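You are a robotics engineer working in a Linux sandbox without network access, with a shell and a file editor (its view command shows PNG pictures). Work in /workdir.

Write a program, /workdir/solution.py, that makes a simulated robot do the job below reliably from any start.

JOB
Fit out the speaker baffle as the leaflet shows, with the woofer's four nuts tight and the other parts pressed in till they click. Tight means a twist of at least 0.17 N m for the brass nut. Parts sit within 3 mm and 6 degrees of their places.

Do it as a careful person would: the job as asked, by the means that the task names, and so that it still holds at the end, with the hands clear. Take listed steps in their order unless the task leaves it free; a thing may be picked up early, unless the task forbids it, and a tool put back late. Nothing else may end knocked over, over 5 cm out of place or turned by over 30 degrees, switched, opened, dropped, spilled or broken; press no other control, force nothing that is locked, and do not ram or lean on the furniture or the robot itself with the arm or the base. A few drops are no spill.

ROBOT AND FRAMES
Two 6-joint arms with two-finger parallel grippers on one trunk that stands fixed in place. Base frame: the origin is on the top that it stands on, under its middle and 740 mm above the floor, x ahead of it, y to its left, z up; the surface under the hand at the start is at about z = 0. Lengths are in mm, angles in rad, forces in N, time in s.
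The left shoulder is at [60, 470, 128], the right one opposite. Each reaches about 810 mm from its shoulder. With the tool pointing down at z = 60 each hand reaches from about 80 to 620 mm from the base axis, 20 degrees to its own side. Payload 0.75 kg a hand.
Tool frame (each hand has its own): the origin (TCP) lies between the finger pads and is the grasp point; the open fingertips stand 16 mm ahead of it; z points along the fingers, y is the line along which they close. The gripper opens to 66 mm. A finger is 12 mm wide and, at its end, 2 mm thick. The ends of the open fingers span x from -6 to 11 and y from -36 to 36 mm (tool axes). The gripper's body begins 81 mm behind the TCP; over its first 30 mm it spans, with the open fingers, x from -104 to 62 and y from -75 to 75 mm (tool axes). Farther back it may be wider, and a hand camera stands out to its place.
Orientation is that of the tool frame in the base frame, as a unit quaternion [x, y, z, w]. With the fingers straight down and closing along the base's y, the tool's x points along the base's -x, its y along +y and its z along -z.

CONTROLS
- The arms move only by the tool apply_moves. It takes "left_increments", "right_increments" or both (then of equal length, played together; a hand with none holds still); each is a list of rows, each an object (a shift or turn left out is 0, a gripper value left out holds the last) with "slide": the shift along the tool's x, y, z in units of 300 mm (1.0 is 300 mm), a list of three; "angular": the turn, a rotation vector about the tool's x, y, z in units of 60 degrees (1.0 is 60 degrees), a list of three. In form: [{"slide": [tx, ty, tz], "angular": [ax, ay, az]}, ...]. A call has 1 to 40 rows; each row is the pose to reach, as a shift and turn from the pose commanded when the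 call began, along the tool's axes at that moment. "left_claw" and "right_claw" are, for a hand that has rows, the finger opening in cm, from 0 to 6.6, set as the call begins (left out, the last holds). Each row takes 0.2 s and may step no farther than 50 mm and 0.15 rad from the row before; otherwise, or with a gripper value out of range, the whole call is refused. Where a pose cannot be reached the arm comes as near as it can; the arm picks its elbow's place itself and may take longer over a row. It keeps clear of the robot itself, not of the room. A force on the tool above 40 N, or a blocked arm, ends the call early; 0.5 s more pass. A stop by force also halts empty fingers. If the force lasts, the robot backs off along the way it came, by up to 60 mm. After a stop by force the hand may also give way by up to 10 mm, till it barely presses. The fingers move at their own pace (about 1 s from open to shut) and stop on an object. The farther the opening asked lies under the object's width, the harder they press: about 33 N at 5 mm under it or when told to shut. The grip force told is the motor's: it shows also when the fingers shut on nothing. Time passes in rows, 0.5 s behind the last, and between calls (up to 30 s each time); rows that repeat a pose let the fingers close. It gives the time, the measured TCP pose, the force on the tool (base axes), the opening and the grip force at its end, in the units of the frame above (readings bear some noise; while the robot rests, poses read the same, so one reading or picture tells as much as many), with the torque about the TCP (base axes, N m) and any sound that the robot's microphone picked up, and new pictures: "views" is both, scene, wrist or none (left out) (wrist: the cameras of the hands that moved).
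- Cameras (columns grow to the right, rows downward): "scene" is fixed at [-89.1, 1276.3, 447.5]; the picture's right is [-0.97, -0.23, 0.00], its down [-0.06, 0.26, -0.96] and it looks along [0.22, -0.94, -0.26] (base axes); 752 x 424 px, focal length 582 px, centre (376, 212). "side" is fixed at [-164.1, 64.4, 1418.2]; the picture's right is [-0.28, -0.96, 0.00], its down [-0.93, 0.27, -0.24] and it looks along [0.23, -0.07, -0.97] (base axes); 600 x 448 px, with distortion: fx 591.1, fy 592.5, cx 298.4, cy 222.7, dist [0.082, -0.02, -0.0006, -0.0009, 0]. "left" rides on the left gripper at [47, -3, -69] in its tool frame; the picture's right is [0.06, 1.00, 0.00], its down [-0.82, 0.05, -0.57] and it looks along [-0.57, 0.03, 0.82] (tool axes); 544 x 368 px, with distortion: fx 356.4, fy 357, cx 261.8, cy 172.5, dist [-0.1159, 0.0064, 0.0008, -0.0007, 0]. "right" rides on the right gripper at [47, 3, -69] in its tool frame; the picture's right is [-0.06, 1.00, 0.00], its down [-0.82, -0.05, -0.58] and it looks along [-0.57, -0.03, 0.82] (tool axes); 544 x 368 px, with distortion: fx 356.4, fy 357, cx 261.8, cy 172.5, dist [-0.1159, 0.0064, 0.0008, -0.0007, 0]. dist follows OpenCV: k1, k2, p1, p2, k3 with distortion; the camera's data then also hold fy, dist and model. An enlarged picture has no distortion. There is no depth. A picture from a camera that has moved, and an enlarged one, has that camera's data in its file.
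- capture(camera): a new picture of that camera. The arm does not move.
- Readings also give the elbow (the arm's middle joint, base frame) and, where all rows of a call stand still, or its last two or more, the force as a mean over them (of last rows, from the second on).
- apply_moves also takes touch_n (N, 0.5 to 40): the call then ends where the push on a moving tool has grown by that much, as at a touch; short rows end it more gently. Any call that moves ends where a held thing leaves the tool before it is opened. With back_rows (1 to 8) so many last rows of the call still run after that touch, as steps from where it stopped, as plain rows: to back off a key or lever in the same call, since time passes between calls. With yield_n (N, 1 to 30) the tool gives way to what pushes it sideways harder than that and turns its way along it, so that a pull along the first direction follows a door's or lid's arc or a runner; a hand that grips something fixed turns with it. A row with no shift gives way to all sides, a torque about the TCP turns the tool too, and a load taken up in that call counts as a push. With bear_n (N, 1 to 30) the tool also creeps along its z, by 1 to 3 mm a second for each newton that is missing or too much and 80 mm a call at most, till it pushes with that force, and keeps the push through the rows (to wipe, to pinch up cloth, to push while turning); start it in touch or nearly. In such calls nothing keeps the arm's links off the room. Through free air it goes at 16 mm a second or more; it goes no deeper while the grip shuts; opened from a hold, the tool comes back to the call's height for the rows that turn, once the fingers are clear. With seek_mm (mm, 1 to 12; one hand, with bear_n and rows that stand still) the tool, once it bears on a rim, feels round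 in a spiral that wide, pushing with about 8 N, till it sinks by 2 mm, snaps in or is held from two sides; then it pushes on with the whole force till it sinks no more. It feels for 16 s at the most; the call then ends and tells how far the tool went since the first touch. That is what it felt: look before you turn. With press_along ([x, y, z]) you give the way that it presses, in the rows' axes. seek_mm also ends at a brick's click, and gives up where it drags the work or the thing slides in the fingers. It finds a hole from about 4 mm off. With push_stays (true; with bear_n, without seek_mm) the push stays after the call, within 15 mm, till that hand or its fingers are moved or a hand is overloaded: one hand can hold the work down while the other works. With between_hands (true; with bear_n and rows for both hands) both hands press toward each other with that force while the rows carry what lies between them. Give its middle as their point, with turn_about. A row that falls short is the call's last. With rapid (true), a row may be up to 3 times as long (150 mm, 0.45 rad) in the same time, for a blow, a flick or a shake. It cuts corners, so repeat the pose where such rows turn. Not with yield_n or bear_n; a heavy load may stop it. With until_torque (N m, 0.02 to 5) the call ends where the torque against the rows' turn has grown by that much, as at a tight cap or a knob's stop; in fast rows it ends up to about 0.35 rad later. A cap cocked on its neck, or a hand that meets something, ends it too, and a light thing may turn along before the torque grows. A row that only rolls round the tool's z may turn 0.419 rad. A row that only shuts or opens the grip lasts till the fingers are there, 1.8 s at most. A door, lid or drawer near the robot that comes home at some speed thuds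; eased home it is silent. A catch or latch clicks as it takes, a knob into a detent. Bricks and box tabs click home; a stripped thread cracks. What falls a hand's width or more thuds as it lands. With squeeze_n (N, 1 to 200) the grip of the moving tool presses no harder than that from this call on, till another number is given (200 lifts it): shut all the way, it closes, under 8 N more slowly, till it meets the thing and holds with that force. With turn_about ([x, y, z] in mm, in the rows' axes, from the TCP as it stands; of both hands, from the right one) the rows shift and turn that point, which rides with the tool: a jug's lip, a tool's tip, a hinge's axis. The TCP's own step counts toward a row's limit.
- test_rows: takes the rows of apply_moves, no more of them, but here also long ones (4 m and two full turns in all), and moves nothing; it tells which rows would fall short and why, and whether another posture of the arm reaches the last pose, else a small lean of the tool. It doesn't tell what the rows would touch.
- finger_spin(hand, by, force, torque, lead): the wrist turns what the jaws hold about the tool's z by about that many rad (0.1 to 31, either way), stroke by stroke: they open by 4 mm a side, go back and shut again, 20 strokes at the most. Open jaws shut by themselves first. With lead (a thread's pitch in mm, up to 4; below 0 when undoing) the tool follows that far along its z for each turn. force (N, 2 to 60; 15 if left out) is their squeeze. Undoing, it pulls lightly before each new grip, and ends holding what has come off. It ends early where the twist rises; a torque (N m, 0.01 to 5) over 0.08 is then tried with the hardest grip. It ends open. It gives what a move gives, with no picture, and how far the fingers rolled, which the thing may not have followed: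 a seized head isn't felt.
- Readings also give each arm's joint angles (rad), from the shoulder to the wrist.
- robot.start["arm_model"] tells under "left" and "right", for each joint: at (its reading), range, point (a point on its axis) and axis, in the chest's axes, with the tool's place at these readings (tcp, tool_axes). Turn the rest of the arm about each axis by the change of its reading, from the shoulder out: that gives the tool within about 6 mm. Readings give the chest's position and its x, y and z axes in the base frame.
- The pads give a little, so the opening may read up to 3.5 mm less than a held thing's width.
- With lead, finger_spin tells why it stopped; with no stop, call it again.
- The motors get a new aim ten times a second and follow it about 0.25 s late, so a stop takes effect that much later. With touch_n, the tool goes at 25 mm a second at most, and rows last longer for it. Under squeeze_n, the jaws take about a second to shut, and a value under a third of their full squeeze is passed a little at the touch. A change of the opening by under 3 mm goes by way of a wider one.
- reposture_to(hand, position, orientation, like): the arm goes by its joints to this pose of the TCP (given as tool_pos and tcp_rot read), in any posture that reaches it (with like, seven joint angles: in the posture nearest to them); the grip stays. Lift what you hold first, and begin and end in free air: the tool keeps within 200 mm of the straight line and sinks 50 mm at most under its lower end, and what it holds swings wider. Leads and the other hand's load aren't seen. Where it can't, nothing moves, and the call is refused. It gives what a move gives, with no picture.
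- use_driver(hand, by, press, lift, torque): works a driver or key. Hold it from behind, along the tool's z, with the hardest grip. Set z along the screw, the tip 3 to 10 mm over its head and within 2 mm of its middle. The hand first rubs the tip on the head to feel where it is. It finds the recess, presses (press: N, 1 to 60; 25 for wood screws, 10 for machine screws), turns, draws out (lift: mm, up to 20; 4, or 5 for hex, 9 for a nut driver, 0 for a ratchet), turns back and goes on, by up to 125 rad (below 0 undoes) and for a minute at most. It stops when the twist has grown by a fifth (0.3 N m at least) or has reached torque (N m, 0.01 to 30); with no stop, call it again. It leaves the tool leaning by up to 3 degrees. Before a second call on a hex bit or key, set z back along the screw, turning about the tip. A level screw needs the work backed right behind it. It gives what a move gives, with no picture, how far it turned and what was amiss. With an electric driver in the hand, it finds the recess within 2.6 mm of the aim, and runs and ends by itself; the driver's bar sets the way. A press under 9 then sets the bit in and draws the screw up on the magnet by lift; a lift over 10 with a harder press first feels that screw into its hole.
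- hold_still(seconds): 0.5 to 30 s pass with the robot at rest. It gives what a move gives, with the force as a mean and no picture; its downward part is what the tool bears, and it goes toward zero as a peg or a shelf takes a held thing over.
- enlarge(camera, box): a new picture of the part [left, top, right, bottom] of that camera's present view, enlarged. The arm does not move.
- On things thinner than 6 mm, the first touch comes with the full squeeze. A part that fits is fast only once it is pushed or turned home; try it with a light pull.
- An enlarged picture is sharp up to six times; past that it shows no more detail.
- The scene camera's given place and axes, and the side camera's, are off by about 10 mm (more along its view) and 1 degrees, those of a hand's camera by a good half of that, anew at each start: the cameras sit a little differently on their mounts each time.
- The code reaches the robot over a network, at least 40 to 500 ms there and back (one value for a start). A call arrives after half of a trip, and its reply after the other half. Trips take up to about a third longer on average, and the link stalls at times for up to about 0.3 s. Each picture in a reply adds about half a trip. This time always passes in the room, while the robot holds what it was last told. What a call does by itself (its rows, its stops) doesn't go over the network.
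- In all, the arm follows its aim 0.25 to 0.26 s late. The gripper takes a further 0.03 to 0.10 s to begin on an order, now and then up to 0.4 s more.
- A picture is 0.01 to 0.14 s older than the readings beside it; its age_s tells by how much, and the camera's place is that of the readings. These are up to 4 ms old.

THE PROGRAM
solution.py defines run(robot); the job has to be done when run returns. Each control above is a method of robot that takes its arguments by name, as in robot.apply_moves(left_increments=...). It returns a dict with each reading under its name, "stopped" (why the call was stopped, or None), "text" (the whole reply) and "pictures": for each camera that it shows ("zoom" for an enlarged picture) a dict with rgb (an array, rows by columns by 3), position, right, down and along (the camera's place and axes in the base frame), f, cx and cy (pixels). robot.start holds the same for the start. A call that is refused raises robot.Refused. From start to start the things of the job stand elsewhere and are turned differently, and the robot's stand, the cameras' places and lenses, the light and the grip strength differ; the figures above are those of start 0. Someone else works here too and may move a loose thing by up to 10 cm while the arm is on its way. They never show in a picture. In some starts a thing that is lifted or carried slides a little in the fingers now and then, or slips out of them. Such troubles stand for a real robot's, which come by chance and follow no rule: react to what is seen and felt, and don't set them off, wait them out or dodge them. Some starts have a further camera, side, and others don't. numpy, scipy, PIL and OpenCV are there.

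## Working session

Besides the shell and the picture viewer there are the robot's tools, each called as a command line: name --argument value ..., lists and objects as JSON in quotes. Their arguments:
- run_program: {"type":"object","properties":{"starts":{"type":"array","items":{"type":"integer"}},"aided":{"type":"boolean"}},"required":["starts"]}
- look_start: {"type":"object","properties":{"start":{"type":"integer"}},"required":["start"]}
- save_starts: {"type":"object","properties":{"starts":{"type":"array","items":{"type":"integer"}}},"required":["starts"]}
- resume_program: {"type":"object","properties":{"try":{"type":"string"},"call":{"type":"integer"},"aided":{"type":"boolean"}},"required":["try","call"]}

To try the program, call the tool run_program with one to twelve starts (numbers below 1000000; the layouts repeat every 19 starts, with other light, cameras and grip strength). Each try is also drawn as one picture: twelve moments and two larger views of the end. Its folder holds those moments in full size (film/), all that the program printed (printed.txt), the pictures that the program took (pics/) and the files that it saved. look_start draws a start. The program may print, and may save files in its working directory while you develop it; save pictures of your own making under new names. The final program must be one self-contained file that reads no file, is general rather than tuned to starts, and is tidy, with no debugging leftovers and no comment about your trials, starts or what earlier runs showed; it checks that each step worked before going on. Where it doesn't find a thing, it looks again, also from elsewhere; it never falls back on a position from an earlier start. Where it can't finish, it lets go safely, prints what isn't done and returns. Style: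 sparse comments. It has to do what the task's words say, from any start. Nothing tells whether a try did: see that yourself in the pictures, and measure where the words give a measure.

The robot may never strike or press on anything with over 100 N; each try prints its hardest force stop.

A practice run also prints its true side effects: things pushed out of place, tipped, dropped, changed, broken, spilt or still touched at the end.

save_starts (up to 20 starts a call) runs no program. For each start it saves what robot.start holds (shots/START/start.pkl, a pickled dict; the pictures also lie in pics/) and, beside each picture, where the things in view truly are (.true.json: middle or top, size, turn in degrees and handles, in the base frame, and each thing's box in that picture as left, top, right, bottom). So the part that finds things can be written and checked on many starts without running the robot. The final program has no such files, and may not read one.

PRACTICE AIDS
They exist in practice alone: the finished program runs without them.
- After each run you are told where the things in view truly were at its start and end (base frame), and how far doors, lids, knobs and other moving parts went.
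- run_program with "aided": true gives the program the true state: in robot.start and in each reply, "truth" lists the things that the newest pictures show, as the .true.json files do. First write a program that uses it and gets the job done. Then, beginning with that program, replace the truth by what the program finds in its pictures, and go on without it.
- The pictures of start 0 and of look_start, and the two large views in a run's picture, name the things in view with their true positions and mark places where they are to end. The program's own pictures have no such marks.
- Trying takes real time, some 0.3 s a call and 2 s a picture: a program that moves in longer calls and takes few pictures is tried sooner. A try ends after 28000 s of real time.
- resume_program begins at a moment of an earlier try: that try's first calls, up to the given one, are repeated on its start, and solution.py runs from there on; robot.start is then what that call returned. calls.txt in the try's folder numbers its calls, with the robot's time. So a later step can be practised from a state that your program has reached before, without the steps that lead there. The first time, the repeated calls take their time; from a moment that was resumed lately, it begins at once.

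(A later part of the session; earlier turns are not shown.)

```bash
cd /workdir; cat src/k_fit.py; cat exp/dev_tail.py exp/truth.py exp/dev_run.py
```

```text
class Porter:
    """Picks parts up and sets them down."""

    def __init__(self, scout, planner):
        self.scout, self.planner, self.hands, self.bench = scout, planner, scout.hands, scout.bench
        self.way_back = None

    def inspect(self, part, arm, like):
        """Finds the part's exact pose from close by, and tells how clearly it shows."""
        least = {PORT: 0.42, NUT: 0.45, SMALL_CAPACITOR: 0.42, RESISTOR: 0.55}.get(part.kind, 0.5)
        for last in (False, True):
            outlooks = ((other, self.hands.outlook(other, part, like)) for other in sorted(self.hands.arms, key=lambda other: other is not arm))
            viewer, tool = next((outlook for outlook in outlooks if outlook[1]), (None, None))
            if not tool:
                break
            self.hands.go(viewer, tool, claw=OPEN)
            view = viewer.look(part.bounds(20))
            fit = self.scout.recognise(view, part, 20)
            log('  truth', truth(part), now())
            if fit.share < least or fit.count < 80 or view.discoloured(part.kind, fit.pose):
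                break
            part.pose = untwisted(part.kind, fit.pose)
            if last or part.facing(view.pose.p) > 0.33:
                return fit.share
        self.scout.find_again(part)
        raise Setback('the %s is not where it was' % part.kind.name)

    def prepare(self, part, slot):
        """A plan for the part, made after a look with the arm that is to take it."""
        picks = self.planner.picks(part)
        plan, seen_by = self.planner.direct(part, slot, picks) or next(iter(picks), None), None
        for _ in range(2):
            arm = plan.arm if plan else min(self.hands.arms, key=lambda arm: norm(arm.linkage.shoulder - part.middle))
            if arm is not seen_by:
                share = self.inspect(part, arm, (part.pose @ plan.grasp).R if plan else None)
                plan, seen_by = self.planner.plan(part, slot), arm
        log(part.kind.name, plan.arm.side, 'final' if plan.final else 'relay', plan.cost, 'lean', 180 - plan.grasp.tilt / DEG, 'to', plan.goal.p, 'tilt', plan.goal.tilt / DEG, 't', now())
        return plan, share

    def pick(self, part, plan, share):
        arm, kind, tool = plan.arm, part.kind, part.pose @ plan.grasp
        back = -tool.axis * (((tool.p - part.pose @ kind.shape.points) @ tool.axis).max() + TIP + 10)
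        self.planner.failed.append(tool)
        self.hands.go(arm, tool.shifted(back), claw=plan.opening)
        view = arm.look()
        poses = [part.pose] + slide([view], kind, [part.pose], part.middle, 7, max(0.6, kind.size / 40))
        others = self.bench.screens(part.middle, [part])
        fit = max((view.fit(kind.alone, pose, (10, 7, 5), trust_of((2, 2, 1), (0.3, 0.3, 1.5)), others) for pose in poses), key=merit)
        log(' before grasp', fit.pose.minus(part.pose) * (1, 1, 1, 57, 57, 57), fit.share, fit.count, truth(part))
        draw(view, [(kind.alone, fit.pose, others)], 'pre' + kind.name)
        if fit.count > 20 and fit.share < max(0.3, 0.55 * share):
            raise Setback('the %s has moved' % kind.name)
        part.pose, tool = fit.pose, fit.pose @ plan.grasp
        arm.settle(tool.shifted(back), 2.5)
        arm.line(tool, 7)
        if arm.settle(tool, 1.5) > 4:
            raise Setback('the hand does not get down to the %s' % kind.name)
        arm.grip(0)
        log(' gripped', arm.opening, 'of', plan.width, tool.minus(arm.tool)[:3], felt(arm))
        if abs(arm.opening - plan.width + 1) > 4:
            arm.grip(plan.width + 4)
            raise Setback('the fingers missed the %s' % kind.name)
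        self.planner.failed.pop()
        held = arm.tool.inv() @ part.pose
        R = swing(held.R @ plan.grasp.R[:, 1], EY) @ held.R
        arm.load, arm.held = part, Pose(R, held @ (UP * kind.height / 2) * (1, 0, 1) - R[:, 2] * kind.height / 2)
        self.way_back = plan._replace(goal=part.pose)
        arm.line(arm.tool.shifted(UP * 18), 8, rest=0)

    def check_load(self, arm, view):
        """Sees how the part sits in the fingers."""
        kind, tool = arm.load.kind, arm.tool
        trust, pose = trust_of((2, 0.7, 2), (1, 3, 1), tool.R), tool @ arm.held
        fit = view.fit(kind.alone, pose, (14, 8, 5, 4), trust)
        if fit.share < 0.55:
            for x, z, turn in itertools.product((-5, 0, 5), (-4, 0, 4, 8), (-12, 0, 12)):
                slid = tool @ Pose(spin(EY * turn * DEG), (x, 0, z)) @ arm.held
                fit = max(fit, view.fit(kind.alone, slid, (14, 8, 5, 4), trust), key=lambda fit: fit.share * min(fit.count, 40))
        log(' in hand', (tool.inv() @ fit.pose).minus(arm.held) * (1, 1, 1, 57, 57, 57), (tool.inv() @ fit.pose).p, fit.share, fit.count, arm.opening)
        if fit.share > 0.35:
            arm.held = tool.inv() @ fit.pose
        arm.load.pose = tool @ arm.held

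    def release(self, arm, opening):
        arm.relax(claw=opening)
        arm.load = None
        arm.line(arm.tool.shifted(UP * 15 - arm.tool.axis * 35), 12)

    def set_down(self, plan):
        arm, part = plan.arm, plan.arm.load
        points, opening = part.kind.shape.points, min(plan.opening, plan.width + 10)

        def tool():
            righted = plan.goal @ arm.held.inv()
            return righted if self.bench.clearance(arm, righted, opening, part) > 0 else plan.goal @ plan.grasp

        self.hands.go(arm, tool().shifted(UP * 22))
        self.check_load(arm, arm.look())
        lower = (tool() @ arm.held @ points)[:, 2].min() - (plan.goal @ points)[:, 2].min() + 1.5
        arm.line(tool().shifted(-UP * lower), 5, bear=0)
        part.pose = untwisted(part.kind, arm.tool @ arm.held)
        log(' set down', part.pose.p - plan.goal.p, felt(arm))
        self.release(arm, opening)

    def recover(self):
        """Leaves the hands empty and raised."""
        for arm in list(self.hands.out):
            for _ in range(3):
                with contextlib.suppress(Setback):
                    self.put_back(arm)
            arm.load = None
            with contextlib.suppress(Setback):
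                arm.relax(claw=arm.opening + 8)
                arm.line(arm.raised(arm.tool, 100), 12)

    def put_back(self, arm):
        if part := arm.load:
            arm.grip(0)
            if arm.opening > 5:
                return self.set_down(self.way_back)
            x, y, _ = below = arm.tool @ arm.held @ (UP * part.kind.height / 2)
            part.pose = resting(part.kind, self.way_back.goal.R, x, y, self.bench.ground(below))
            arm.load, self.scout.dropped = None, True
            log(' DROPPED', part.kind.name, below)


class Fitter:
    """Puts parts into their slots and makes them fast."""

    # The fingers' opening and the point for pressing a part in with the fingertips, where that is not its top with shut fingers.
    BUTTONS = {PORT: (29.5, (0, 0, 66)), CROSSOVER: (41, (0, -3, PLATE)), LARGE_COIL: (16, (0, 0, 22)), SMALL_COIL: (12, (0, 0, 18))}
    FIRM = 12

    def __init__(self, porter):
        self.porter, self.planner, self.hands, self.bench = porter, porter.planner, porter.hands, porter.bench
        self.least_share = 0.38

    @property
    def clicks(self):
        return sum(arm.snaps - arm.pops for arm in self.hands.arms)

    def sight(self, view, slot):
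        """Updates the baffle's pose so that it is exact at the slot."""
        bench, carrier = self.bench, self.bench.carrier(slot)
        on_baffle = carrier.seat or Pose()
        point = carrier.pose @ slot.place.p
        others = bench.screens(point, [bench.baffle] + [part for part in bench.fitted if part.kind is not NUT])
        spans, play = ((7, 5, 3), 0.4) if any(arm.load and arm.load.kind in BULKY for arm in self.hands.arms) else ((14, 8, 5, 4), 1)
        rough = view.fit(bench.assembly, bench.baffle.pose, spans, trust_of(vec(2.5, 2.5, 1) * play, vec(0.3, 0.3, 0.7) * play), others)
        if rough.count > 50 and rough.share < self.least_share:
            self.least_share *= 0.9
            log(' CARRIER LOST', rough.share, rough.count)
            draw(view, [(bench.assembly, rough.pose, others)], 'lost' + slot.kind.name)
            raise Astray('the baffle is not where it was')
        bench.move_baffle(rough.pose)
        others = bench.screens(point, [carrier])
        fit = view.fit(carrier.kind.alone, carrier.pose, (4, 3), trust_of((0.7, 0.7, 0.3), (0.1, 0.1, 0.3)), others)
        exact, level = fit.pose @ slot.place.p, flat(0, 0, 0, (fit.pose @ on_baffle.inv()).yaw)
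        bench.move_baffle(level.shifted(exact - level @ on_baffle @ slot.place.p))
        log(' carrier', exact - point, 'yaw', level.yaw / DEG, 'z', bench.baffle.pose.p[2], rough.share, rough.count, fit.share, fit.count)
        draw(view, [(carrier.kind.alone, fit.pose, others)] + [(a.load.kind.alone, a.load.pose, ()) for a in self.hands.arms if a.load], 'hover' + slot.kind.name)

    def preview(self, slot, plan):
        """Sights the slot with the empty hand, from where a bulky part will hide it."""
        tool = self.bench.carrier(slot).pose @ plan.goal @ plan.grasp
        self.hands.go(plan.arm, plan.arm.raised(tool.shifted(UP * (slot.travel + 30)), 85), claw=OPEN)
        self.sight(plan.arm.look(), slot)

    def insert(self, slot, plan):
        """Puts the held part into its slot and lets go of it."""
        arm, part, carrier = plan.arm, plan.arm.load, self.bench.carrier(slot)
        planned = (carrier.pose @ plan.goal @ plan.grasp).R

        def goal(height):
            place = carrier.pose @ plan.goal @ flat(0, 0, height, twist / part.kind.radius)
            if part.kind.period:
                return place @ arm.held.inv()
            R = swing(planned @ arm.held.axis, UP) @ planned
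            return Pose(R, place.p - R @ arm.held.p)

        for twist, height in ((0, 30), (1.2, 15), (-1.2, 15)):
            self.hands.go(arm, goal(slot.travel + height))
            for close in (False, True):
                if close:
                    arm.line(goal(slot.travel + 13), 8)
                view = arm.look()
                self.porter.check_load(arm, view)
                if close or part.kind not in BULKY:
                    self.sight(view, slot)
                if self.bench.clearance(arm, goal(0), plan.width + 4, part) < -0.5:
                    raise Setback('the %s sits askew in the fingers' % part.kind.name)
            log(' hover', arm.tool.p - goal(0).p, goal(0).minus(arm.tool)[3:] * 57, felt(arm))
            if self.sink(arm, slot, goal(0)):
                part.seat = (carrier.seat or Pose()) @ plan.goal
                self.bench.move_baffle(self.bench.baffle.pose)
                with contextlib.suppress(Setback):
                    self.porter.release(arm, plan.width + 10)
                arm.load = None
                return
            arm.relax()
            arm.line(arm.tool.shifted(UP * (goal(slot.travel + 6).p - arm.tool.p)), 4)
        self.planner.failed.append(goal(0))
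        raise Setback('the %s does not go in' % part.kind.name)

    def sink(self, arm, slot, goal):
        """Lowers the part till it rests or clicks, feeling for the hole if it stands on the rim; tells whether it is in.
        Coils are let go on their posts, since a hand that holds a seated coil pries the crossover board off."""
        end = slot.travel - 6 if slot.kind in COILS else -3
        rim = max(slot.travel - 4.5, 2) + 3 * (slot.kind in CAPACITORS)
        most, snaps, sought = 4 if slot.kind in UNCLIPPED + COILS else 24, arm.snaps, False
        for force in arm.descend(goal, slot.travel):
            height = arm.tool.p[2] - goal.p[2]
            if arm.opening < 5:
                raise Setback('the %s has slipped out' % slot.kind.name)
            if height < end or height < rim and force > most or height < 1.5 and arm.snaps > snaps and force > self.FIRM:
                return True
            if height > rim and force > 11:
                if sought:
                    return False
                arm.relax()
                arm.feel_in()
                sought = True
                log('  sought', arm.tool.p - goal.p, felt(arm))
        return height < rim

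    def review(self, arm, slot, part):
        """Looks at a fitted part; tells how clearly it shows in its place, and how far over that it stands."""
        view = arm.look()
        self.sight(view, slot)
        trust = trust_of((0.5, 0.5, 1.5), 6) if part.kind in CAPACITORS else trust_of((0.5, 0.5, 3), 0.5)
        fit = view.fit(part.kind.alone, part.pose, (12, 9, 6, 4), trust, self.bench.screens(part.middle, [part]))
        part.askew = part.kind in CAPACITORS and fit.pose.tilt > 3.5 * DEG
        log(' review', part.pose.inv() @ fit.pose.p, 'tilt', fit.pose.tilt / DEG, fit.share, fit.count, truth(part), truth(self.bench.baffle))
        draw(view, [(part.kind.alone, fit.pose, ())], 'review' + part.kind.name)
        return fit.share, fit.pose.p[2] - part.pose.p[2]

    def press(self, slot, part):
        """Presses on a fitted part with the fingertips till it clicks."""
        opening, point = self.BUTTONS.get(part.kind, (0, UP * part.kind.height))
        arm, tool = self.planner.touch(part, point, opening)
        on_part, snaps = part.pose.inv() @ tool, arm.snaps
        self.hands.go(arm, tool.shifted(UP * 30), claw=max(opening, 30))
        height = max(self.review(arm, slot, part)[1], 0)
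        tool = part.pose @ on_part
        arm.line(tool.shifted(UP * (height + 13)), 8, claw=opening, rest=3)
        for force in arm.descend(tool, height + 2):
            firm = arm.snaps > snaps and (part.kind in COILS or force > self.FIRM)
            if force > 26 or arm.tool.p[2] < tool.p[2] + (2.5 if firm else -6):
                break
        arm.relax()
        arm.line(arm.tool.shifted(UP * 35), 8)
        if part.askew:
            arm.grip(30)
            self.review(arm, slot, part)

    def screw(self, slot, nut):
        """Runs a nut down its stud by strokes of the wrist, then tightens it."""
        play = 29
        arm, tool = self.planner.touch(nut, UP * 3.5, play)

        def grasp(off_axis=0.0):
            R = swing(arm.tool.axis, -UP) @ arm.tool.R
            return Pose(R, nut.pose @ (UP * 3.5) - R @ vec(off_axis, 0, TIP))

        rolls = [(self.bench.clearance(arm, tool @ flat(0, 0, 0, roll - arm.solve(tool)[5]), play + 6, nut) > 0, roll)
                 for roll in np.linspace(-2.8, 2.8, 29)]
        free = max(([roll for _, roll in run] for clear, run in itertools.groupby(rolls, lambda r: r[0]) if clear), key=len, default=[0])
        first, last = free[0], free[-1]
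        if last - first < 1.5:
            self.planner.failed.append(tool)
            raise Setback('there is no room to turn the nut')
        self.hands.go(arm, tool.shifted(UP * 30), claw=play)
        self.review(arm, slot, nut)
        arm.line(grasp(), 7)
        log(' screw', arm.side, first, last, now())
        snug, stops, slips = False, 0, 0
        for stroke in range(round(110 / (last - first)) + 12):
            arm.roll(max(first, min(arm.q[5], last - 1.2) - 0.2) if snug else first, 0.41, 2, claw=play)
            if snug:
                height = self.review(arm, slot, nut)[1]
            arm.settle(grasp(2.5 * snug), 1.2 if snug else 1.6, 1)
            start = arm.q[5]
            log('  stroke from', arm.tool.p - grasp().p, 'q5', start, felt(arm))
            if snug:
                stopped = arm.roll(start + 1.1, 0.05, 5, claw=0, until_torque=max(0.2, 0.28 - 0.02 * slips))
            else:
                if stroke % 9 == 0:
                    arm.grip(0)
                    arm.push(5)
                stopped = arm.roll(last, 0.41 if nut.turned < 30 else 0.2, 4, claw=0, until_torque=0.12)
            nut.turned += arm.q[5] - start
            log('  tighten' if snug else '  turn', nut.turned, arm.tool.p - grasp().p, 'q5', arm.q[5], felt(arm))
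            if stroke % 9 == 0:
                arm.relax()
            if arm.opening < 8:
                raise Setback('the nut is not between the fingers')
            stops = stops + 1 if 'torque' in stopped else 0
            slips += snug and not stops and nut.turned > 36
            snug = stops > 0
            if stops == 3:
                if nut.turned > 30 or height < -2.5:
                    return self.porter.release(arm, play)
                arm.roll(first, 0.2, 0)
                nut.turned, snug, stops = 0.0, False, 0
        raise Setback('the nut does not come tight')

# ---------------- dev harness ----------------
import pickle, time as _time
np.set_printoptions(precision=1, suppress=True, linewidth=170)
_LOG = open('out.txt', 'w'); _REC = []; _TRUTH = {}
def log(*a): _LOG.write(' '.join(('%.2f' % x) if isinstance(x, float) else str(x) for x in a) + '\n'); _LOG.flush()
def dump(): pickle.dump(_REC, open('log.pkl', 'wb'))
class Spy:
    def __init__(s, robot): s._r = robot; s.start = robot.start; s.Refused = robot.Refused; s.truth = list(robot.start.get('truth') or []); s.rec('start', {}, robot.start)
    def rec(s, n, k, r):
        q = dict(r)
        if r.get('pictures'):
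            q['pictures'] = {c: dict(p, rgb=cv2.imencode('.png', p['rgb'])[1]) for c, p in r['pictures'].items()}
            s.truth = r.get('truth') or []
        _REC.append((n, {a: b for a, b in k.items()}, q))
    def __getattr__(s, n):
        def f(**k):
            r = getattr(s._r, n)(**k); s.rec(n, k, r); return r
        return f
def draw(view, items, name):
    im = view.rgb[:, :, ::-1].astype(np.uint8).copy(); m = view.blind > 0; im[m] = im[m] // 2 + np.uint8([50, 0, 50])
    for k, (pieces, pose, others) in enumerate(items):
        for x, y in view.edges(pieces, pose, others)[1]: cv2.circle(im, (int(x * 8), int(y * 8)), 7, [(0, 0, 255), (0, 255, 0), (255, 0, 255), (255, 255, 0)][k % 4], -1, cv2.LINE_AA, 3)
    cv2.imwrite('o_%03d_%s.jpg' % (len(_REC), name.replace(' ', '_')), im)

_VIEWS = []
def trace(arm, view, q): view.rgb is arm.lens["rgb"] or _VIEWS.append(dict(i=len(_REC) - 1, side=arm.side, q=q, R=view.pose.R, p=view.pose.p, errors=arm.errors.copy(), opening=arm.opening, load=arm.load and arm.load.kind.name))
def now(): return next(r['time'] for n, k, r in _REC[::-1] if 'time' in r)
def dump(): pickle.dump(_REC, open('log.pkl', 'wb')); pickle.dump(_VIEWS, open('views.pkl', 'wb'))
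def txt(r): return ' | '.join(l for l in r['text'].split('\n') if not l.startswith(('left', 'right', 'chest', 'time', 'truth', 'stops so far'))).replace('; the commanded pose is now the measured one', ';=')[:300]

NAMES = {'speaker baffle': BAFFLE, 'speaker board': BOARD, **{s.kind.name: s.kind for s in STEPS}}
def true_thing(t):
    k = NAMES[t['name']]; R = spin(UP * t['yaw'] * DEG) @ spin(EX * (t['tilt'] if t['tilt'] > 60 else 0) * DEG)
    return Thing(k, untwisted(k, Pose(R, np.array(t['centre']) - R[:, 2] * k.height / 2)))
def all_truth():
    T = {}
    for n, k, r in _REC:
        now_ = [t for t in r.get('truth') or [] if t['name'] in NAMES]
        for t in now_:
            same = [k for k, u in T.items() if u['name'] == t['name'] and (t['name'] != 'brass nut' or norm(np.subtract(u['centre'], t['centre'])) < 15)]
            T[same[0] if same else len(T)] = t
    return list(T.values())

_SPY = [None]
def truth(thing):
    c = [t for t in _SPY[0].truth if NAMES.get(t['name']) is thing.kind]
    t = min(c, key=lambda t: norm(thing.middle - t['centre'])) if c else None
    return t and 'T%s tilt %s yaw %s' % ([round(x) for x in t['centre']], t['tilt'], round(t['yaw']))
def last_text(): return txt(next(r for n, k, r in _REC[::-1] if 'time' in r))
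def felt(arm):
    r = next(r for n, k, r in _REC[::-1] if 'time' in r)
    return 'F%s Mz %.2f w %.1f/%.0f t %.0f %s' % (np.array(r[arm.side + '_contact_force']), r[arm.side + '_moment'][2], arm.opening, r[arm.side + '_finger_force'], r['time'], txt(r).replace('\n', ' ')[:200])
def survey_report(job):
    T = all_truth(); out = []
    _VIEWS.append({'survey': len(_REC), 'errors': {a.side: a.errors for a in job.hands.arms}, 'baffle': (job.bench.baffle.pose.R, job.bench.baffle.pose.p), 'board': (job.bench.board.pose.R, job.bench.board.pose.p)})
    for a in job.hands.arms: log(a.side, a.errors[:3], a.errors[3:11] / DEG, a.errors[11:14], a.errors[14:] / DEG)
    for p in job.bench.things:
        e = min([norm((p.middle - t['centre'])[:2]) for t in T if NAMES[t['name']] is p.kind] or [-1])
        if e > 8: out.append((p.kind.name, round(e)))
    return 'off', out
_run = run
def run(robot):
    _SPY[0] = Spy(robot)
    try: _run(_SPY[0]); log('END', now())
    except Exception:
        import traceback; log(traceback.format_exc()); print(traceback.format_exc())
    dump()
```

```bash
cd /workdir; ls runs | tail -8; grep -av crept runs/026_start55/out.txt | cut -c1-260 | sed -n '/DONE resistor/,$p' | head -150
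```

```text
024_start55
025_start44
026_start40
026_start44
026_start45
026_start50
026_start54
026_start55
DONE resistor clicks 4 320.80
 recognise small capacitor moved [ 0.6 -0.3 -0.8] foot [ 205.4 -543.4    7.8] tilt 89.97 0.56 120
  truth T[186, -542, 8] tilt 90 yaw -98 331.80
small capacitor right relay 9.55 lean 128.00 to [ 230.2 -636.9    8. ] tilt 90.00 t 331.80
 before grasp [-1.6  0.1 -1.2  0.   0.1 -0.4] 0.73 120 T[186, -542, 8] tilt 90 yaw -98
 gripped 14.70 of 16 [ 0.9 -0.3 -1.5] F[ 0.7 -1.   2.4] Mz -0.01 w 14.7/21 t 340 
 in hand [ 0.1  0.8  0.9  0.2 -1.2  0.3] [25.1  0.8  3.2] 0.59 94 14.70
 set down [-2.1 -1.4 -1.2] F[ 2.7 -0.1  4.1] Mz -0.08 w 14.7/20 t 347 
 recognise small capacitor moved [ 2.7 -0.4  0.1] foot [ 230.9 -639.5    6.7] tilt 89.65 0.62 120
  truth T[211, -642, 8] tilt 90 yaw -79 353.20
small capacitor right relay 7.00 lean 89.65 to [ 227.5 -631.9    8. ] tilt 89.65 t 353.20
 before grasp [-0.1 -0.3  0.  -0.   0.   0.4] 0.55 125 T[211, -642, 8] tilt 90 yaw -79
 gripped 25.00 of 25.20 [ 0.7  1.2 -0.8] F[-0.1  0.5  4.3] Mz -0.03 w 25.0/21 t 367 
 in hand [-1.1 -0.3  1.2  0.  11.9  0.1] [ 2.9 12.3 13.8] 0.51 74 25.00
 set down [-1.7  0.8 -0.5] F[ 2.9 -4.1 -1. ] Mz -0.01 w 25.0/21 t 374 
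 recognise small capacitor moved [-2.   4.  -1.2] foot [ 223.7 -627.     6.4] tilt 89.52 0.75 148
  truth T[206, -636, 8] tilt 90 yaw -49 381.50
small capacitor right relay 7.03 lean 89.52 to [ 227.5 -631.9    8. ] tilt 89.52 t 381.50
 before grasp [-0.5 -1.   0.5 -0.   0.1 -0.2] 0.54 123 T[206, -636, 8] tilt 90 yaw -49
 gripped 24.80 of 25.20 [-1.1 -0.6  0.5] F[ 0.1 -0.9  4.3] Mz 0.03 w 24.8/21 t 392 
 in hand [ -0.9  -0.3   1.4   0.1 -12.    0.5] [ 2.3 12.3 12.7] 0.51 64 24.80
 set down [-1.5  0.1 -3. ] F[-2.8  3.2  1.9] Mz 0.01 w 24.8/21 t 396 
 recognise small capacitor moved [ 7.1 -5.6  1.4] foot [ 233.1 -637.4    6.4] tilt 89.54 0.73 145
  truth T[215, -646, 8] tilt 90 yaw -49 403.70
small capacitor right relay 7.01 lean 89.54 to [ 227.5 -631.9    8. ] tilt 89.54 t 403.70
 before grasp [-1.4 -1.1  0.3 -0.   0.   0.2] 0.51 127 T[215, -646, 8] tilt 90 yaw -49
 gripped 25.20 of 25.20 [-0.1  0.7  0.9] F[ 1.  -2.3  7.2] Mz 0.02 w 25.2/21 t 414 
 in hand [ -1.2  -0.3   1.    0.1 -12.    0.7] [ 2.4 12.3 11.8] 0.53 66 25.20
 set down [ 1.2 -0.9 -1.9] F[-3.6  3.3  0.7] Mz 0.00 w 25.2/21 t 418 
SETBACK the small capacitor cannot be brought to its place 422.50 
 recognise small capacitor moved [1.8 0.3 0.4] foot [ 230.5 -632.4    6.5] tilt 89.47 0.74 148
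  truth T[213, -641, 8] tilt 90 yaw -48 429.50
small capacitor right relay 6.98 lean 89.47 to [ 227.4 -631.8    8. ] tilt 89.47 t 429.50
 before grasp [-0.8 -0.8  0.2 -0.   0.   0.1] 0.53 125 T[213, -641, 8] tilt 90 yaw -48
 gripped 25.00 of 25.20 [-0.2  1.4 -0.6] F[-1.5  2.4  0.3] Mz -0.01 w 25.0/21 t 442 
 in hand [-1.6  0.5  0.3 -0.  -0.1  0.8] [ 2.5 13.1 12.8] 0.51 68 25.00
 set down [-1.4  1.  -1.3] F[ 0.  -0.5  2.8] Mz 0.02 w 25.0/21 t 447 
 recognise small capacitor moved [ 0.   1.  -0.4] foot [ 226.  -629.8    6.2] tilt 89.52 0.74 148
  truth T[208, -638, 8] tilt 90 yaw -49 454.30
small capacitor right relay 7.11 lean 89.52 to [ 227.5 -631.8    8. ] tilt 89.52 t 454.30
 before grasp [-0.7 -1.   0.3 -0.   0.  -0.3] 0.53 123 T[208, -638, 8] tilt 90 yaw -49
 gripped 24.90 of 25.20 [ 0.9 -1.2 -0. ] F[ 0.1 -0.1  3.5] Mz -0.01 w 24.9/21 t 464 
 in hand [ -1.1   0.5   1.    0.1 -12.    0.6] [ 0.4 13.1 12.8] 0.53 66 24.90
 set down [-0.5 -0.7 -0.8] F[-3.   2.6  0.7] Mz -0.02 w 24.9/21 t 469 
 recognise small capacitor moved [ 6.6 -6.4 -1. ] foot [ 233.6 -639.     6.3] tilt 89.54 0.74 145
  truth T[215, -647, 8] tilt 90 yaw 131 476.60
small capacitor right relay 7.10 lean 89.54 to [ 227.5 -631.9    8. ] tilt 89.54 t 476.60
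 before grasp [-1.1 -0.9  0.7 -0.   0.  -0.4] 0.54 125 T[215, -647, 8] tilt 90 yaw 131
 gripped 24.90 of 25.20 [-0.9 -0.4 -0.9] F[ 3.1 -3.1 -0.9] Mz 0.01 w 24.9/21 t 487 
 in hand [-0.7 -0.3  0.9 -0.4 11.9  0.5] [ 2.6 12.3 13.6] 0.52 71 24.90
 set down [-1.4 -1.3  0.7] F[ 3. -3. -1.] Mz -0.07 w 24.9/20 t 491 
 recognise small capacitor moved [-0.1  1.8 -2.3] foot [ 226.  -631.4    6.4] tilt 89.53 0.75 145
  truth T[208, -640, 8] tilt 90 yaw 131 498.90
small capacitor right relay 7.03 lean 89.53 to [ 227.6 -631.9    8. ] tilt 89.53 t 498.90
 before grasp [-0.8 -1.1  0.1 -0.   0.1 -0.1] 0.55 127 T[208, -640, 8] tilt 90 yaw 131
 gripped 25.00 of 25.20 [ 0.5 -0.5  1.4] F[ 0.3 -0.1  6.1] Mz -0.01 w 25.0/21 t 508 
 in hand [ -0.1  -0.3  -0.2  -0.  -11.9  -0.2] [ 2.1 12.3 10.2] 0.49 65 25.00
 set down [-0.8 -0.5 -0.4] F[-2.1  4.6  2.5] Mz 0.04 w 25.0/21 t 513 
SETBACK the small capacitor cannot be brought to its place 516.10 
 recognise small capacitor moved [ 2.5 -0.7 -1.2] foot [ 229.2 -633.1    6.3] tilt 89.48 0.73 148
  truth T[211, -642, 8] tilt 90 yaw 131 523.30
small capacitor right relay 7.06 lean 89.48 to [ 227.5 -631.9    8. ] tilt 89.48 t 523.30
 before grasp [-0.8 -1.3  0.5 -0.   0.  -0.4] 0.53 125 T[211, -642, 8] tilt 90 yaw 131
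 gripped 25.10 of 25.20 [-0.5  1.1 -0.5] F[-0.6  2.8  0.5] Mz -0.02 w 25.1/21 t 537 
 in hand [-1.  -0.3  1.1 -0.2 11.9  0.5] [ 3.1 12.3 13.4] 0.52 73 25.10
 set down [-0.5 -0.4 -2. ] F[ 2.6 -4.8 -1.7] Mz -0.05 w 25.1/21 t 542 
 recognise small capacitor moved [1.1 0.9 0.4] foot [ 227.9 -631.3    6.4] tilt 89.50 0.74 148
  truth T[210, -640, 8] tilt 90 yaw 132 549.60
small capacitor right relay 7.00 lean 89.50 to [ 227.4 -631.8    8. ] tilt 89.50 t 549.60
 before grasp [-0.8 -1.1 -0.1 -0.1  0.1 -0.5] 0.55 127 T[210, -640, 8] tilt 90 yaw 132
 gripped 25.00 of 25.20 [ 0.7 -0.2 -0.1] F[-0.2 -0.2  4.2] Mz 0.00 w 25.0/20 t 559 
 in hand [-0.8  0.6  0.2 -0.5 -0.1  1.2] [ 1.6 13.2 12.1] 0.54 66 25.00
 set down [-0.6  1.6 -0.8] F[-0.7 -0.9  3.4] Mz -0.02 w 25.0/21 t 563 
 recognise small capacitor moved [-5.6  6.7 -0.8] foot [ 221.2 -623.5    6.4] tilt 89.54 0.75 145
  truth T[204, -632, 8] tilt 90 yaw 133 570.80
small capacitor right relay 7.01 lean 89.54 to [ 227.3 -631.6    8. ] tilt 89.54 t 570.80
 before grasp [-0.6 -1.2 -0.1 -0.   0.  -0.3] 0.55 126 T[204, -632, 8] tilt 90 yaw 133
 gripped 25.00 of 25.20 [1.2 0.6 0.8] F[-0.4 -0.3  5.1] Mz -0.01 w 25.0/20 t 580 
 in hand [ -0.5   0.6   0.3  -0.2 -12.    0.4] [ 2.1 13.2 11.3] 0.51 66 25.00
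 set down [-0.6 -0.9 -1.7] F[-2.4  3.  -0.4] Mz 0.03 w 25.0/22 t 585 
 recognise small capacitor moved [ 2.  -1.3  0.2] foot [ 228.7 -633.8    6.5] tilt 89.50 0.74 148
  truth T[211, -643, 8] tilt 90 yaw 133 593.30
small capacitor right relay 6.95 lean 89.50 to [ 227.3 -631.6    8. ] tilt 89.50 t 593.30
 before grasp [-1.  -1.   0.4 -0.   0.  -0.4] 0.55 123 T[211, -643, 8] tilt 90 yaw 133
 gripped 25.20 of 25.20 [0.2 1.2 0.5] F[0.6 1.2 7.4] Mz 0.00 w 25.2/21 t 607 
 in hand [-1.2  0.6  0.5 -1.1 11.8  1.7] [ 2.6 13.2 11.8] 0.50 68 25.20
 set down [-0.5  0.7  0.2] F[ 3.6 -3.5 -1. ] Mz -0.02 w 25.1/21 t 612 
SETBACK the small capacitor cannot be brought to its place 615.30 
 recognise small capacitor moved [-3.4  4.5 -1.9] foot [ 223.4 -626.4    6.4] tilt 89.51 0.72 145
  truth T[206, -636, 8] tilt 90 yaw 133 622.00
small capacitor right relay 7.01 lean 89.51 to [ 227.2 -631.5    8. ] tilt 89.51 t 622.00
 before grasp [-0.9 -1.4  0.2 -0.   0.  -0.3] 0.52 125 T[206, -636, 8] tilt 90 yaw 133
 gripped 25.50 of 25.20 [ 0.4 -0.5  1.6] F[-0.1 -0.4  5.3] Mz 0.02 w 25.5/21 t 631 
 in hand [-1.2  0.5  1.1 -0.  11.9  0.4] [ 1.1 13.1 11.4] 0.50 68 25.50
 set down [-1.5  0.9 -0.8] F[ 3.1 -3.  -0.4] Mz 0.04 w 25.5/21 t 636 
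 recognise small capacitor moved [-2.   3.4 -1. ] foot [ 223.6 -627.2    6.2] tilt 89.49 0.72 148
  truth T[206, -636, 8] tilt 90 yaw -46 643.80
small capacitor right relay 7.08 lean 89.49 to [ 227.1 -631.4    8. ] tilt 89.49 t 643.80
 before grasp [-0.8 -1.1  0.6 -0.1  0.1 -0.5] 0.55 127 T[206, -636, 8] tilt 90 yaw -46
 gripped 25.40 of 25.20 [-0.5 -0.6  0.5] F[0.7 0.3 3.9] Mz 0.03 w 25.4/21 t 654 
 in hand [-1.2  0.5  1.2 -0.3 11.8  0.9] [ 1.7 13.1 12.5] 0.52 67 25.40
 set down [-1.4 -0.6 -2. ] F[ 2.1 -4.5 -0.5] Mz -0.01 w 25.4/21 t 659 
 recognise small capacitor moved [-0.4  1.8  0.4] foot [ 225.1 -630.1    6.3] tilt 89.52 0.75 145
  truth T[207, -639, 8] tilt 90 yaw -45 665.90
small capacitor right relay 7.05 lean 89.52 to [ 226.9 -631.3    8. ] tilt 89.52 t 665.90
 before grasp [-1.  -1.   0.4 -0.1  0.1 -0.5] 0.54 129 T[207, -639, 8] tilt 90 yaw -45
 gripped 25.00 of 25.20 [-0.8 -0.2 -1.1] F[ 3.3 -2.1 -0.4] Mz -0.04 w 25.0/21 t 675 
 in hand [-1.  -0.2  1.1 -0.2 11.9  0.7] [ 2.5 12.4 14. ] 0.52 73 25.00
 set down [-1.2  0.  -2.2] F[ 3.4 -1.1  3.1] Mz 0.03 w 25.0/21 t 680 
 recognise small capacitor moved [-1.7  3.4  0.6] foot [ 224.  -627.8    6.4] tilt 89.48 0.73 148
  truth T[207, -637, 8] tilt 90 yaw -45 687.30
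small capacitor right relay 7.02 lean 89.48 to [ 226.9 -631.2    8. ] tilt 89.48 t 687.30
 before grasp [-0.7 -1.   0.8 -0.   0.  -0.5] 0.54 125 T[207, -637, 8] tilt 90 yaw -45
 gripped 24.80 of 25.20 [ 0.8 -1.   2.2] F[ 3.6 -1.9  4.9] Mz -0.03 w 24.8/21 t 700 
 in hand [-1.4  0.5  1.5 -0.2 -0.1  0.7] [ 0.2 13.1 11.1] 0.54 67 24.80
 set down [-1.9 -0.3 -0.9] F[1.5 0.4 2.1] Mz -0.04 w 24.8/21 t 704 
SETBACK the small capacitor cannot be brought to its place 707.30 
 recognise small capacitor moved [ 0.3  1.1 -0.8] foot [ 225.3 -630.4    6.3] tilt 89.50 0.74 145
  truth T[208, -640, 8] tilt 90 yaw -44 714.00
small capacitor right relay 7.07 lean 89.50 to [ 226.8 -631.2    8. ] tilt 89.50 t 714.00
 before grasp [-0.9 -0.8  0.8 -0.   0.  -0.4] 0.53 125 T[208, -640, 8] tilt 90 yaw -44
 gripped 25.10 of 25.20 [-0.5 -0.4 -0.6] F[ 0.3 -1.1  5.7] Mz 0.02 w 25.1/21 t 724 
 in hand [ -1.   -0.3   1.4  -0.2 -12.    0.6] [ 2.  12.3 13.8] 0.51 69 25.10
 set down [-0.6  0.5 -2.1] F[-3.8  1.5 -0.3] Mz -0.02 w 25.1/21 t 728 
 recognise small capacitor moved [-1.2  3.5  0.5] foot [ 225.  -627.1    6.4] tilt 89.54 0.74 148
  truth T[208, -637, 8] tilt 90 yaw -44 736.00
small capacitor right relay 7.03 lean 89.54 to [ 226.7 -631.1    8. ] tilt 89.54 t 736.00
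 before grasp [-0.7 -1.2  0.1 -0.   0.  -0.3] 0.54 122 T[208, -637, 8] tilt 90 yaw -44
 gripped 25.20 of 25.20 [-1.6  0.5  0.1] F[-2.2  1.4  1. ] Mz -0.04 w 25.2/21 t 747 
 in hand [-1.8 -0.2  0.5 -0.4 -0.1  0.5] [ 2.8 12.4 12.2] 0.53 69 25.20
 set down [-1.   2.  -1.8] F[-0.4 -1.   2.6] Mz 0.01 w 25.2/21 t 752 
 recognise small capacitor moved [ 4.  -1.8  0.1] foot [ 229.8 -630.9    6.4] tilt 89.52 0.75 145
  truth T[212, -640, 8] tilt 90 yaw -43 758.80
small capacitor right relay 7.03 lean 89.52 to [ 226.7 -631.     8. ] tilt 89.52 t 758.80
 before grasp [-1.3 -1.1  0.6 -0.1  0.1 -0.4] 0.53 125 T[212, -640, 8] tilt 90 yaw -43
 gripped 24.90 of 25.20 [-0.2 -0.8 -0.6] F[ 2.4 -1.9 -0.9] Mz -0.03 w 24.9/21 t 770 
 in hand [-0.9  0.6  0.9 -0.3 11.9  0.4] [ 1.6 13.2 13.3] 0.53 66 24.90
 set down [ 0.4 -0.4 -1.2] F[ 3.  -3.3 -0.6] Mz 0.02 w 24.9/21 t 775 
 recognise small capacitor moved [ 0.9 -0.3 -0.5] foot [ 227.9 -631.7    6.3] tilt 89.46 0.74 145
  truth T[211, -641, 8] tilt 90 yaw -43 781.90
small capacitor right relay 7.09 lean 89.46 to [ 226.6 -630.9    8. ] tilt 89.46 t 781.90
 before grasp [-0.5 -0.9  0.4 -0.1  0.1 -0.3] 0.52 125 T[211, -641, 8] tilt 90 yaw -43
 gripped 25.10 of 25.20 [ 1.4 -0.   0.5] F[ 1.5 -0.4  5.8] Mz 0.01 w 25.1/21 t 791 
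 in hand [-1.8  0.7  0.9 -1.1 11.8  1.8] [ 0.2 13.3 12.3] 0.52 68 25.10
 set down [-0.2 -0.2 -1. ] F[ 3.5 -2.8 -1.3] Mz -0.06 w 25.1/21 t 796 
SETBACK the small capacitor cannot be brought to its place 799.00 
 recognise small capacitor moved [-1.   1.6 -0.7] foot [ 225.3 -629.4    6.3] tilt 89.46 0.75 148
  truth T[208, -639, 8] tilt 90 yaw -42 805.20
small capacitor right relay 7.07 lean 89.46 to [ 226.5 -630.9    8. ] tilt 89.46 t 805.20
 before grasp [-0.6 -1.3  0.3 -0.1  0.1 -0.6] 0.52 125 T[208, -639, 8] tilt 90 yaw -42
```

```bash
cd /workdir; grep -av crept runs/026_start54/out.txt | cut -c1-260 | grep -a -B8 -A6 SETBACK; cat tmp/ev.py; python3 tmp/ev.py runs/026_start*
```

```text
 carrier [-0.6 -0.7  0.6] yaw -90.51 z 9.21 0.87 29 0.89 29
 hover [-1.4 -2.3 33. ] [0.8 0.5 0. ] F[-0.3 -1.2  1.2] Mz 0.07 w 53.5/33 t 276 
 carrier [ 0.6  1.1 -0.2] yaw -90.25 z 9.01 0.77 518 0.80 84
 review [-0.6 -0.2 -0.2] tilt 0.85 0.79 436 T[315, 61, 46] tilt 0 yaw -90 T[315, 180, 29] tilt 0 yaw -90
DONE crossover board clicks 1 295.80
 recognise large coil moved [-19.9 -20.6  -0.9] foot [ 327.6 -133.2    9. ] tilt 0.01 0.01 112
  truth T[357, -47, 20] tilt 0 yaw -90 307.80
 candidates large coil [(np.float64(1.74), [363.0, -50.0, 21.0], 1)]
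SETBACK the large coil is not where it was 333.70 
 recognise large coil moved [-0.4  1.  -2.5] foot [362.6 -49.3   7.9] tilt 0.11 0.71 306
  truth T[357, -47, 20] tilt 0 yaw -90 352.30
large coil left final 3.87 lean 12.00 to [ 0.  63.5 11. ] tilt 0.00 t 352.30
 before grasp [-0.1  0.1 -0.3  0.   0.2 -0. ] 0.75 292 T[357, -47, 20] tilt 0 yaw -90
 gripped 41.40 of 42 [ 0.2 -0.1 -1.4] F[-1.5  4.8  2.5] Mz 0.02 w 41.4/32 t 363 
 in hand [-0.  -0.5  0.2  0.3  0.  -0.1] [ 4.9 -0.5 22.2] 0.73 243 41.40
import pickle,glob,re,sys
for d in sys.argv[1:]:
    L=pickle.load(open(d+'/log.pkl','rb'))
    ev=[(int(f.split('o_')[1].split('_')[0]),f.split('o_')[1].split('_',1)[1][:-4]) for f in glob.glob(d+'/o_*review*')]
    ev=[(i,'['+n[6:].replace('capacitor','cap').replace('crossover_board','xo')+']') for i,n in ev if 'nut' not in n]
    for i,(n,k,r) in enumerate(L):
        h=r.get('heard') or ''
        if 'snap' in h or 'pop' in h or 'thud' in h or 'crack' in h:
            s='left' if 'left_increments' in k else 'right'
            ev.append((i+.5,'%s@%d(F%.0f)'%(h.replace(', ','+').upper() if h!='snap' else 's',i,r[s+'_contact_force'][2])))
    ev.sort(); print(d[5:],' '.join(e for _,e in ev))
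026_start40 s@91(F4) [xo] [large_coil]
026_start44 s@96(F6) [xo] [large_coil] [large_coil] s@140(F5) POP@141(F-2) [xo] s@159(F9) [small_coil] [small_coil] s@203(F1) SNAP+POP@255(F10) s@259(F1) [resistor] s@287(F7) [small_cap] s@327(F12) [large_cap]
026_start45 s@105(F4) [xo] [large_coil] [large_coil] s@155(F9) POP@157(F-3) [xo] s@171(F13) [small_coil] [small_coil] s@219(F8) s@244(F7) POP@246(F18) s@247(F2) [resistor] s@278(F12) [small_cap] s@307(F7) [large_cap]
026_start50 s@110(F6) [xo] [large_coil] [large_coil] s@156(F11) POP@157(F10) [xo] s@168(F12) [small_coil] [small_coil] s@225(F8) s@264(F3) POP@266(F24) s@267(F10) [resistor] s@298(F10) [small_cap] s@334(F8) [large_cap]
026_start54 s@165(F6) [xo] [large_coil] [large_coil] SNAP+POP@232(F11) [xo] s@252(F9) [small_coil] [small_coil] s@294(F4) s@323(F2) POP@324(F7) [resistor] [resistor] s@341(F7) POP@342(F15) [xo] s@355(F7) s@382(F15) [small_cap] [small_cap] s@448(F11) [large_cap]
026_start55 s@114(F3) [xo] [large_coil] [large_coil] s@157(F5) [small_coil] [small_coil] s@243(F5) SNAP+POP@269(F4) s@272(F16) [resistor] s@815(F9) [small_cap] s@844(F9) [large_cap]
```

```bash
cd /workdir; cat tmp/c2.py; python3 tmp/c2.py runs/026_start44 128 162
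```

```text
import sys,pickle,numpy as np
np.set_printoptions(precision=1,suppress=True,linewidth=200)
a=sys.argv[1:]
while a:
    d,i0,i1=a[:3]; a=a[3:]; L=pickle.load(open('/workdir/runs/'+d+'/log.pkl','rb')); print(d); q0=None
    for i in range(int(i0),int(i1)+1):
        n,k,r=L[i]
        if n!='apply_moves': print(i,n); continue
        s='left' if 'left_increments' in k else 'right'; q=np.array(r[s+'_joint angles'])[[0,1,3,4,5,6]]; q0=q if q0 is None else q0
        print(i,r['time'],s[0],len(k[s+'_increments']),np.array(r[s+'_tool_pos']),'F',np.array(r[s+'_contact_force']),'M',(np.array(r[s+'_moment'])*100).round(),'dq',((q-q0)*1000).round(),'w',r[s+'_grip_width'],r.get('heard') or '',r['stopped'] or '')
  File "/workdir/tmp/c2.py", line 5, in <module>
    d,i0,i1=a[:3]; a=a[3:]; L=pickle.load(open('/workdir/runs/'+d+'/log.pkl','rb')); print(d); q0=None
                                          ~~~~^^^^^^^^^^^^^^^^^^^^^^^^^^^^^^^^^^^^
FileNotFoundError: [Errno 2] No such file or directory: '/workdir/runs/runs/026_start44/log.pkl'
```

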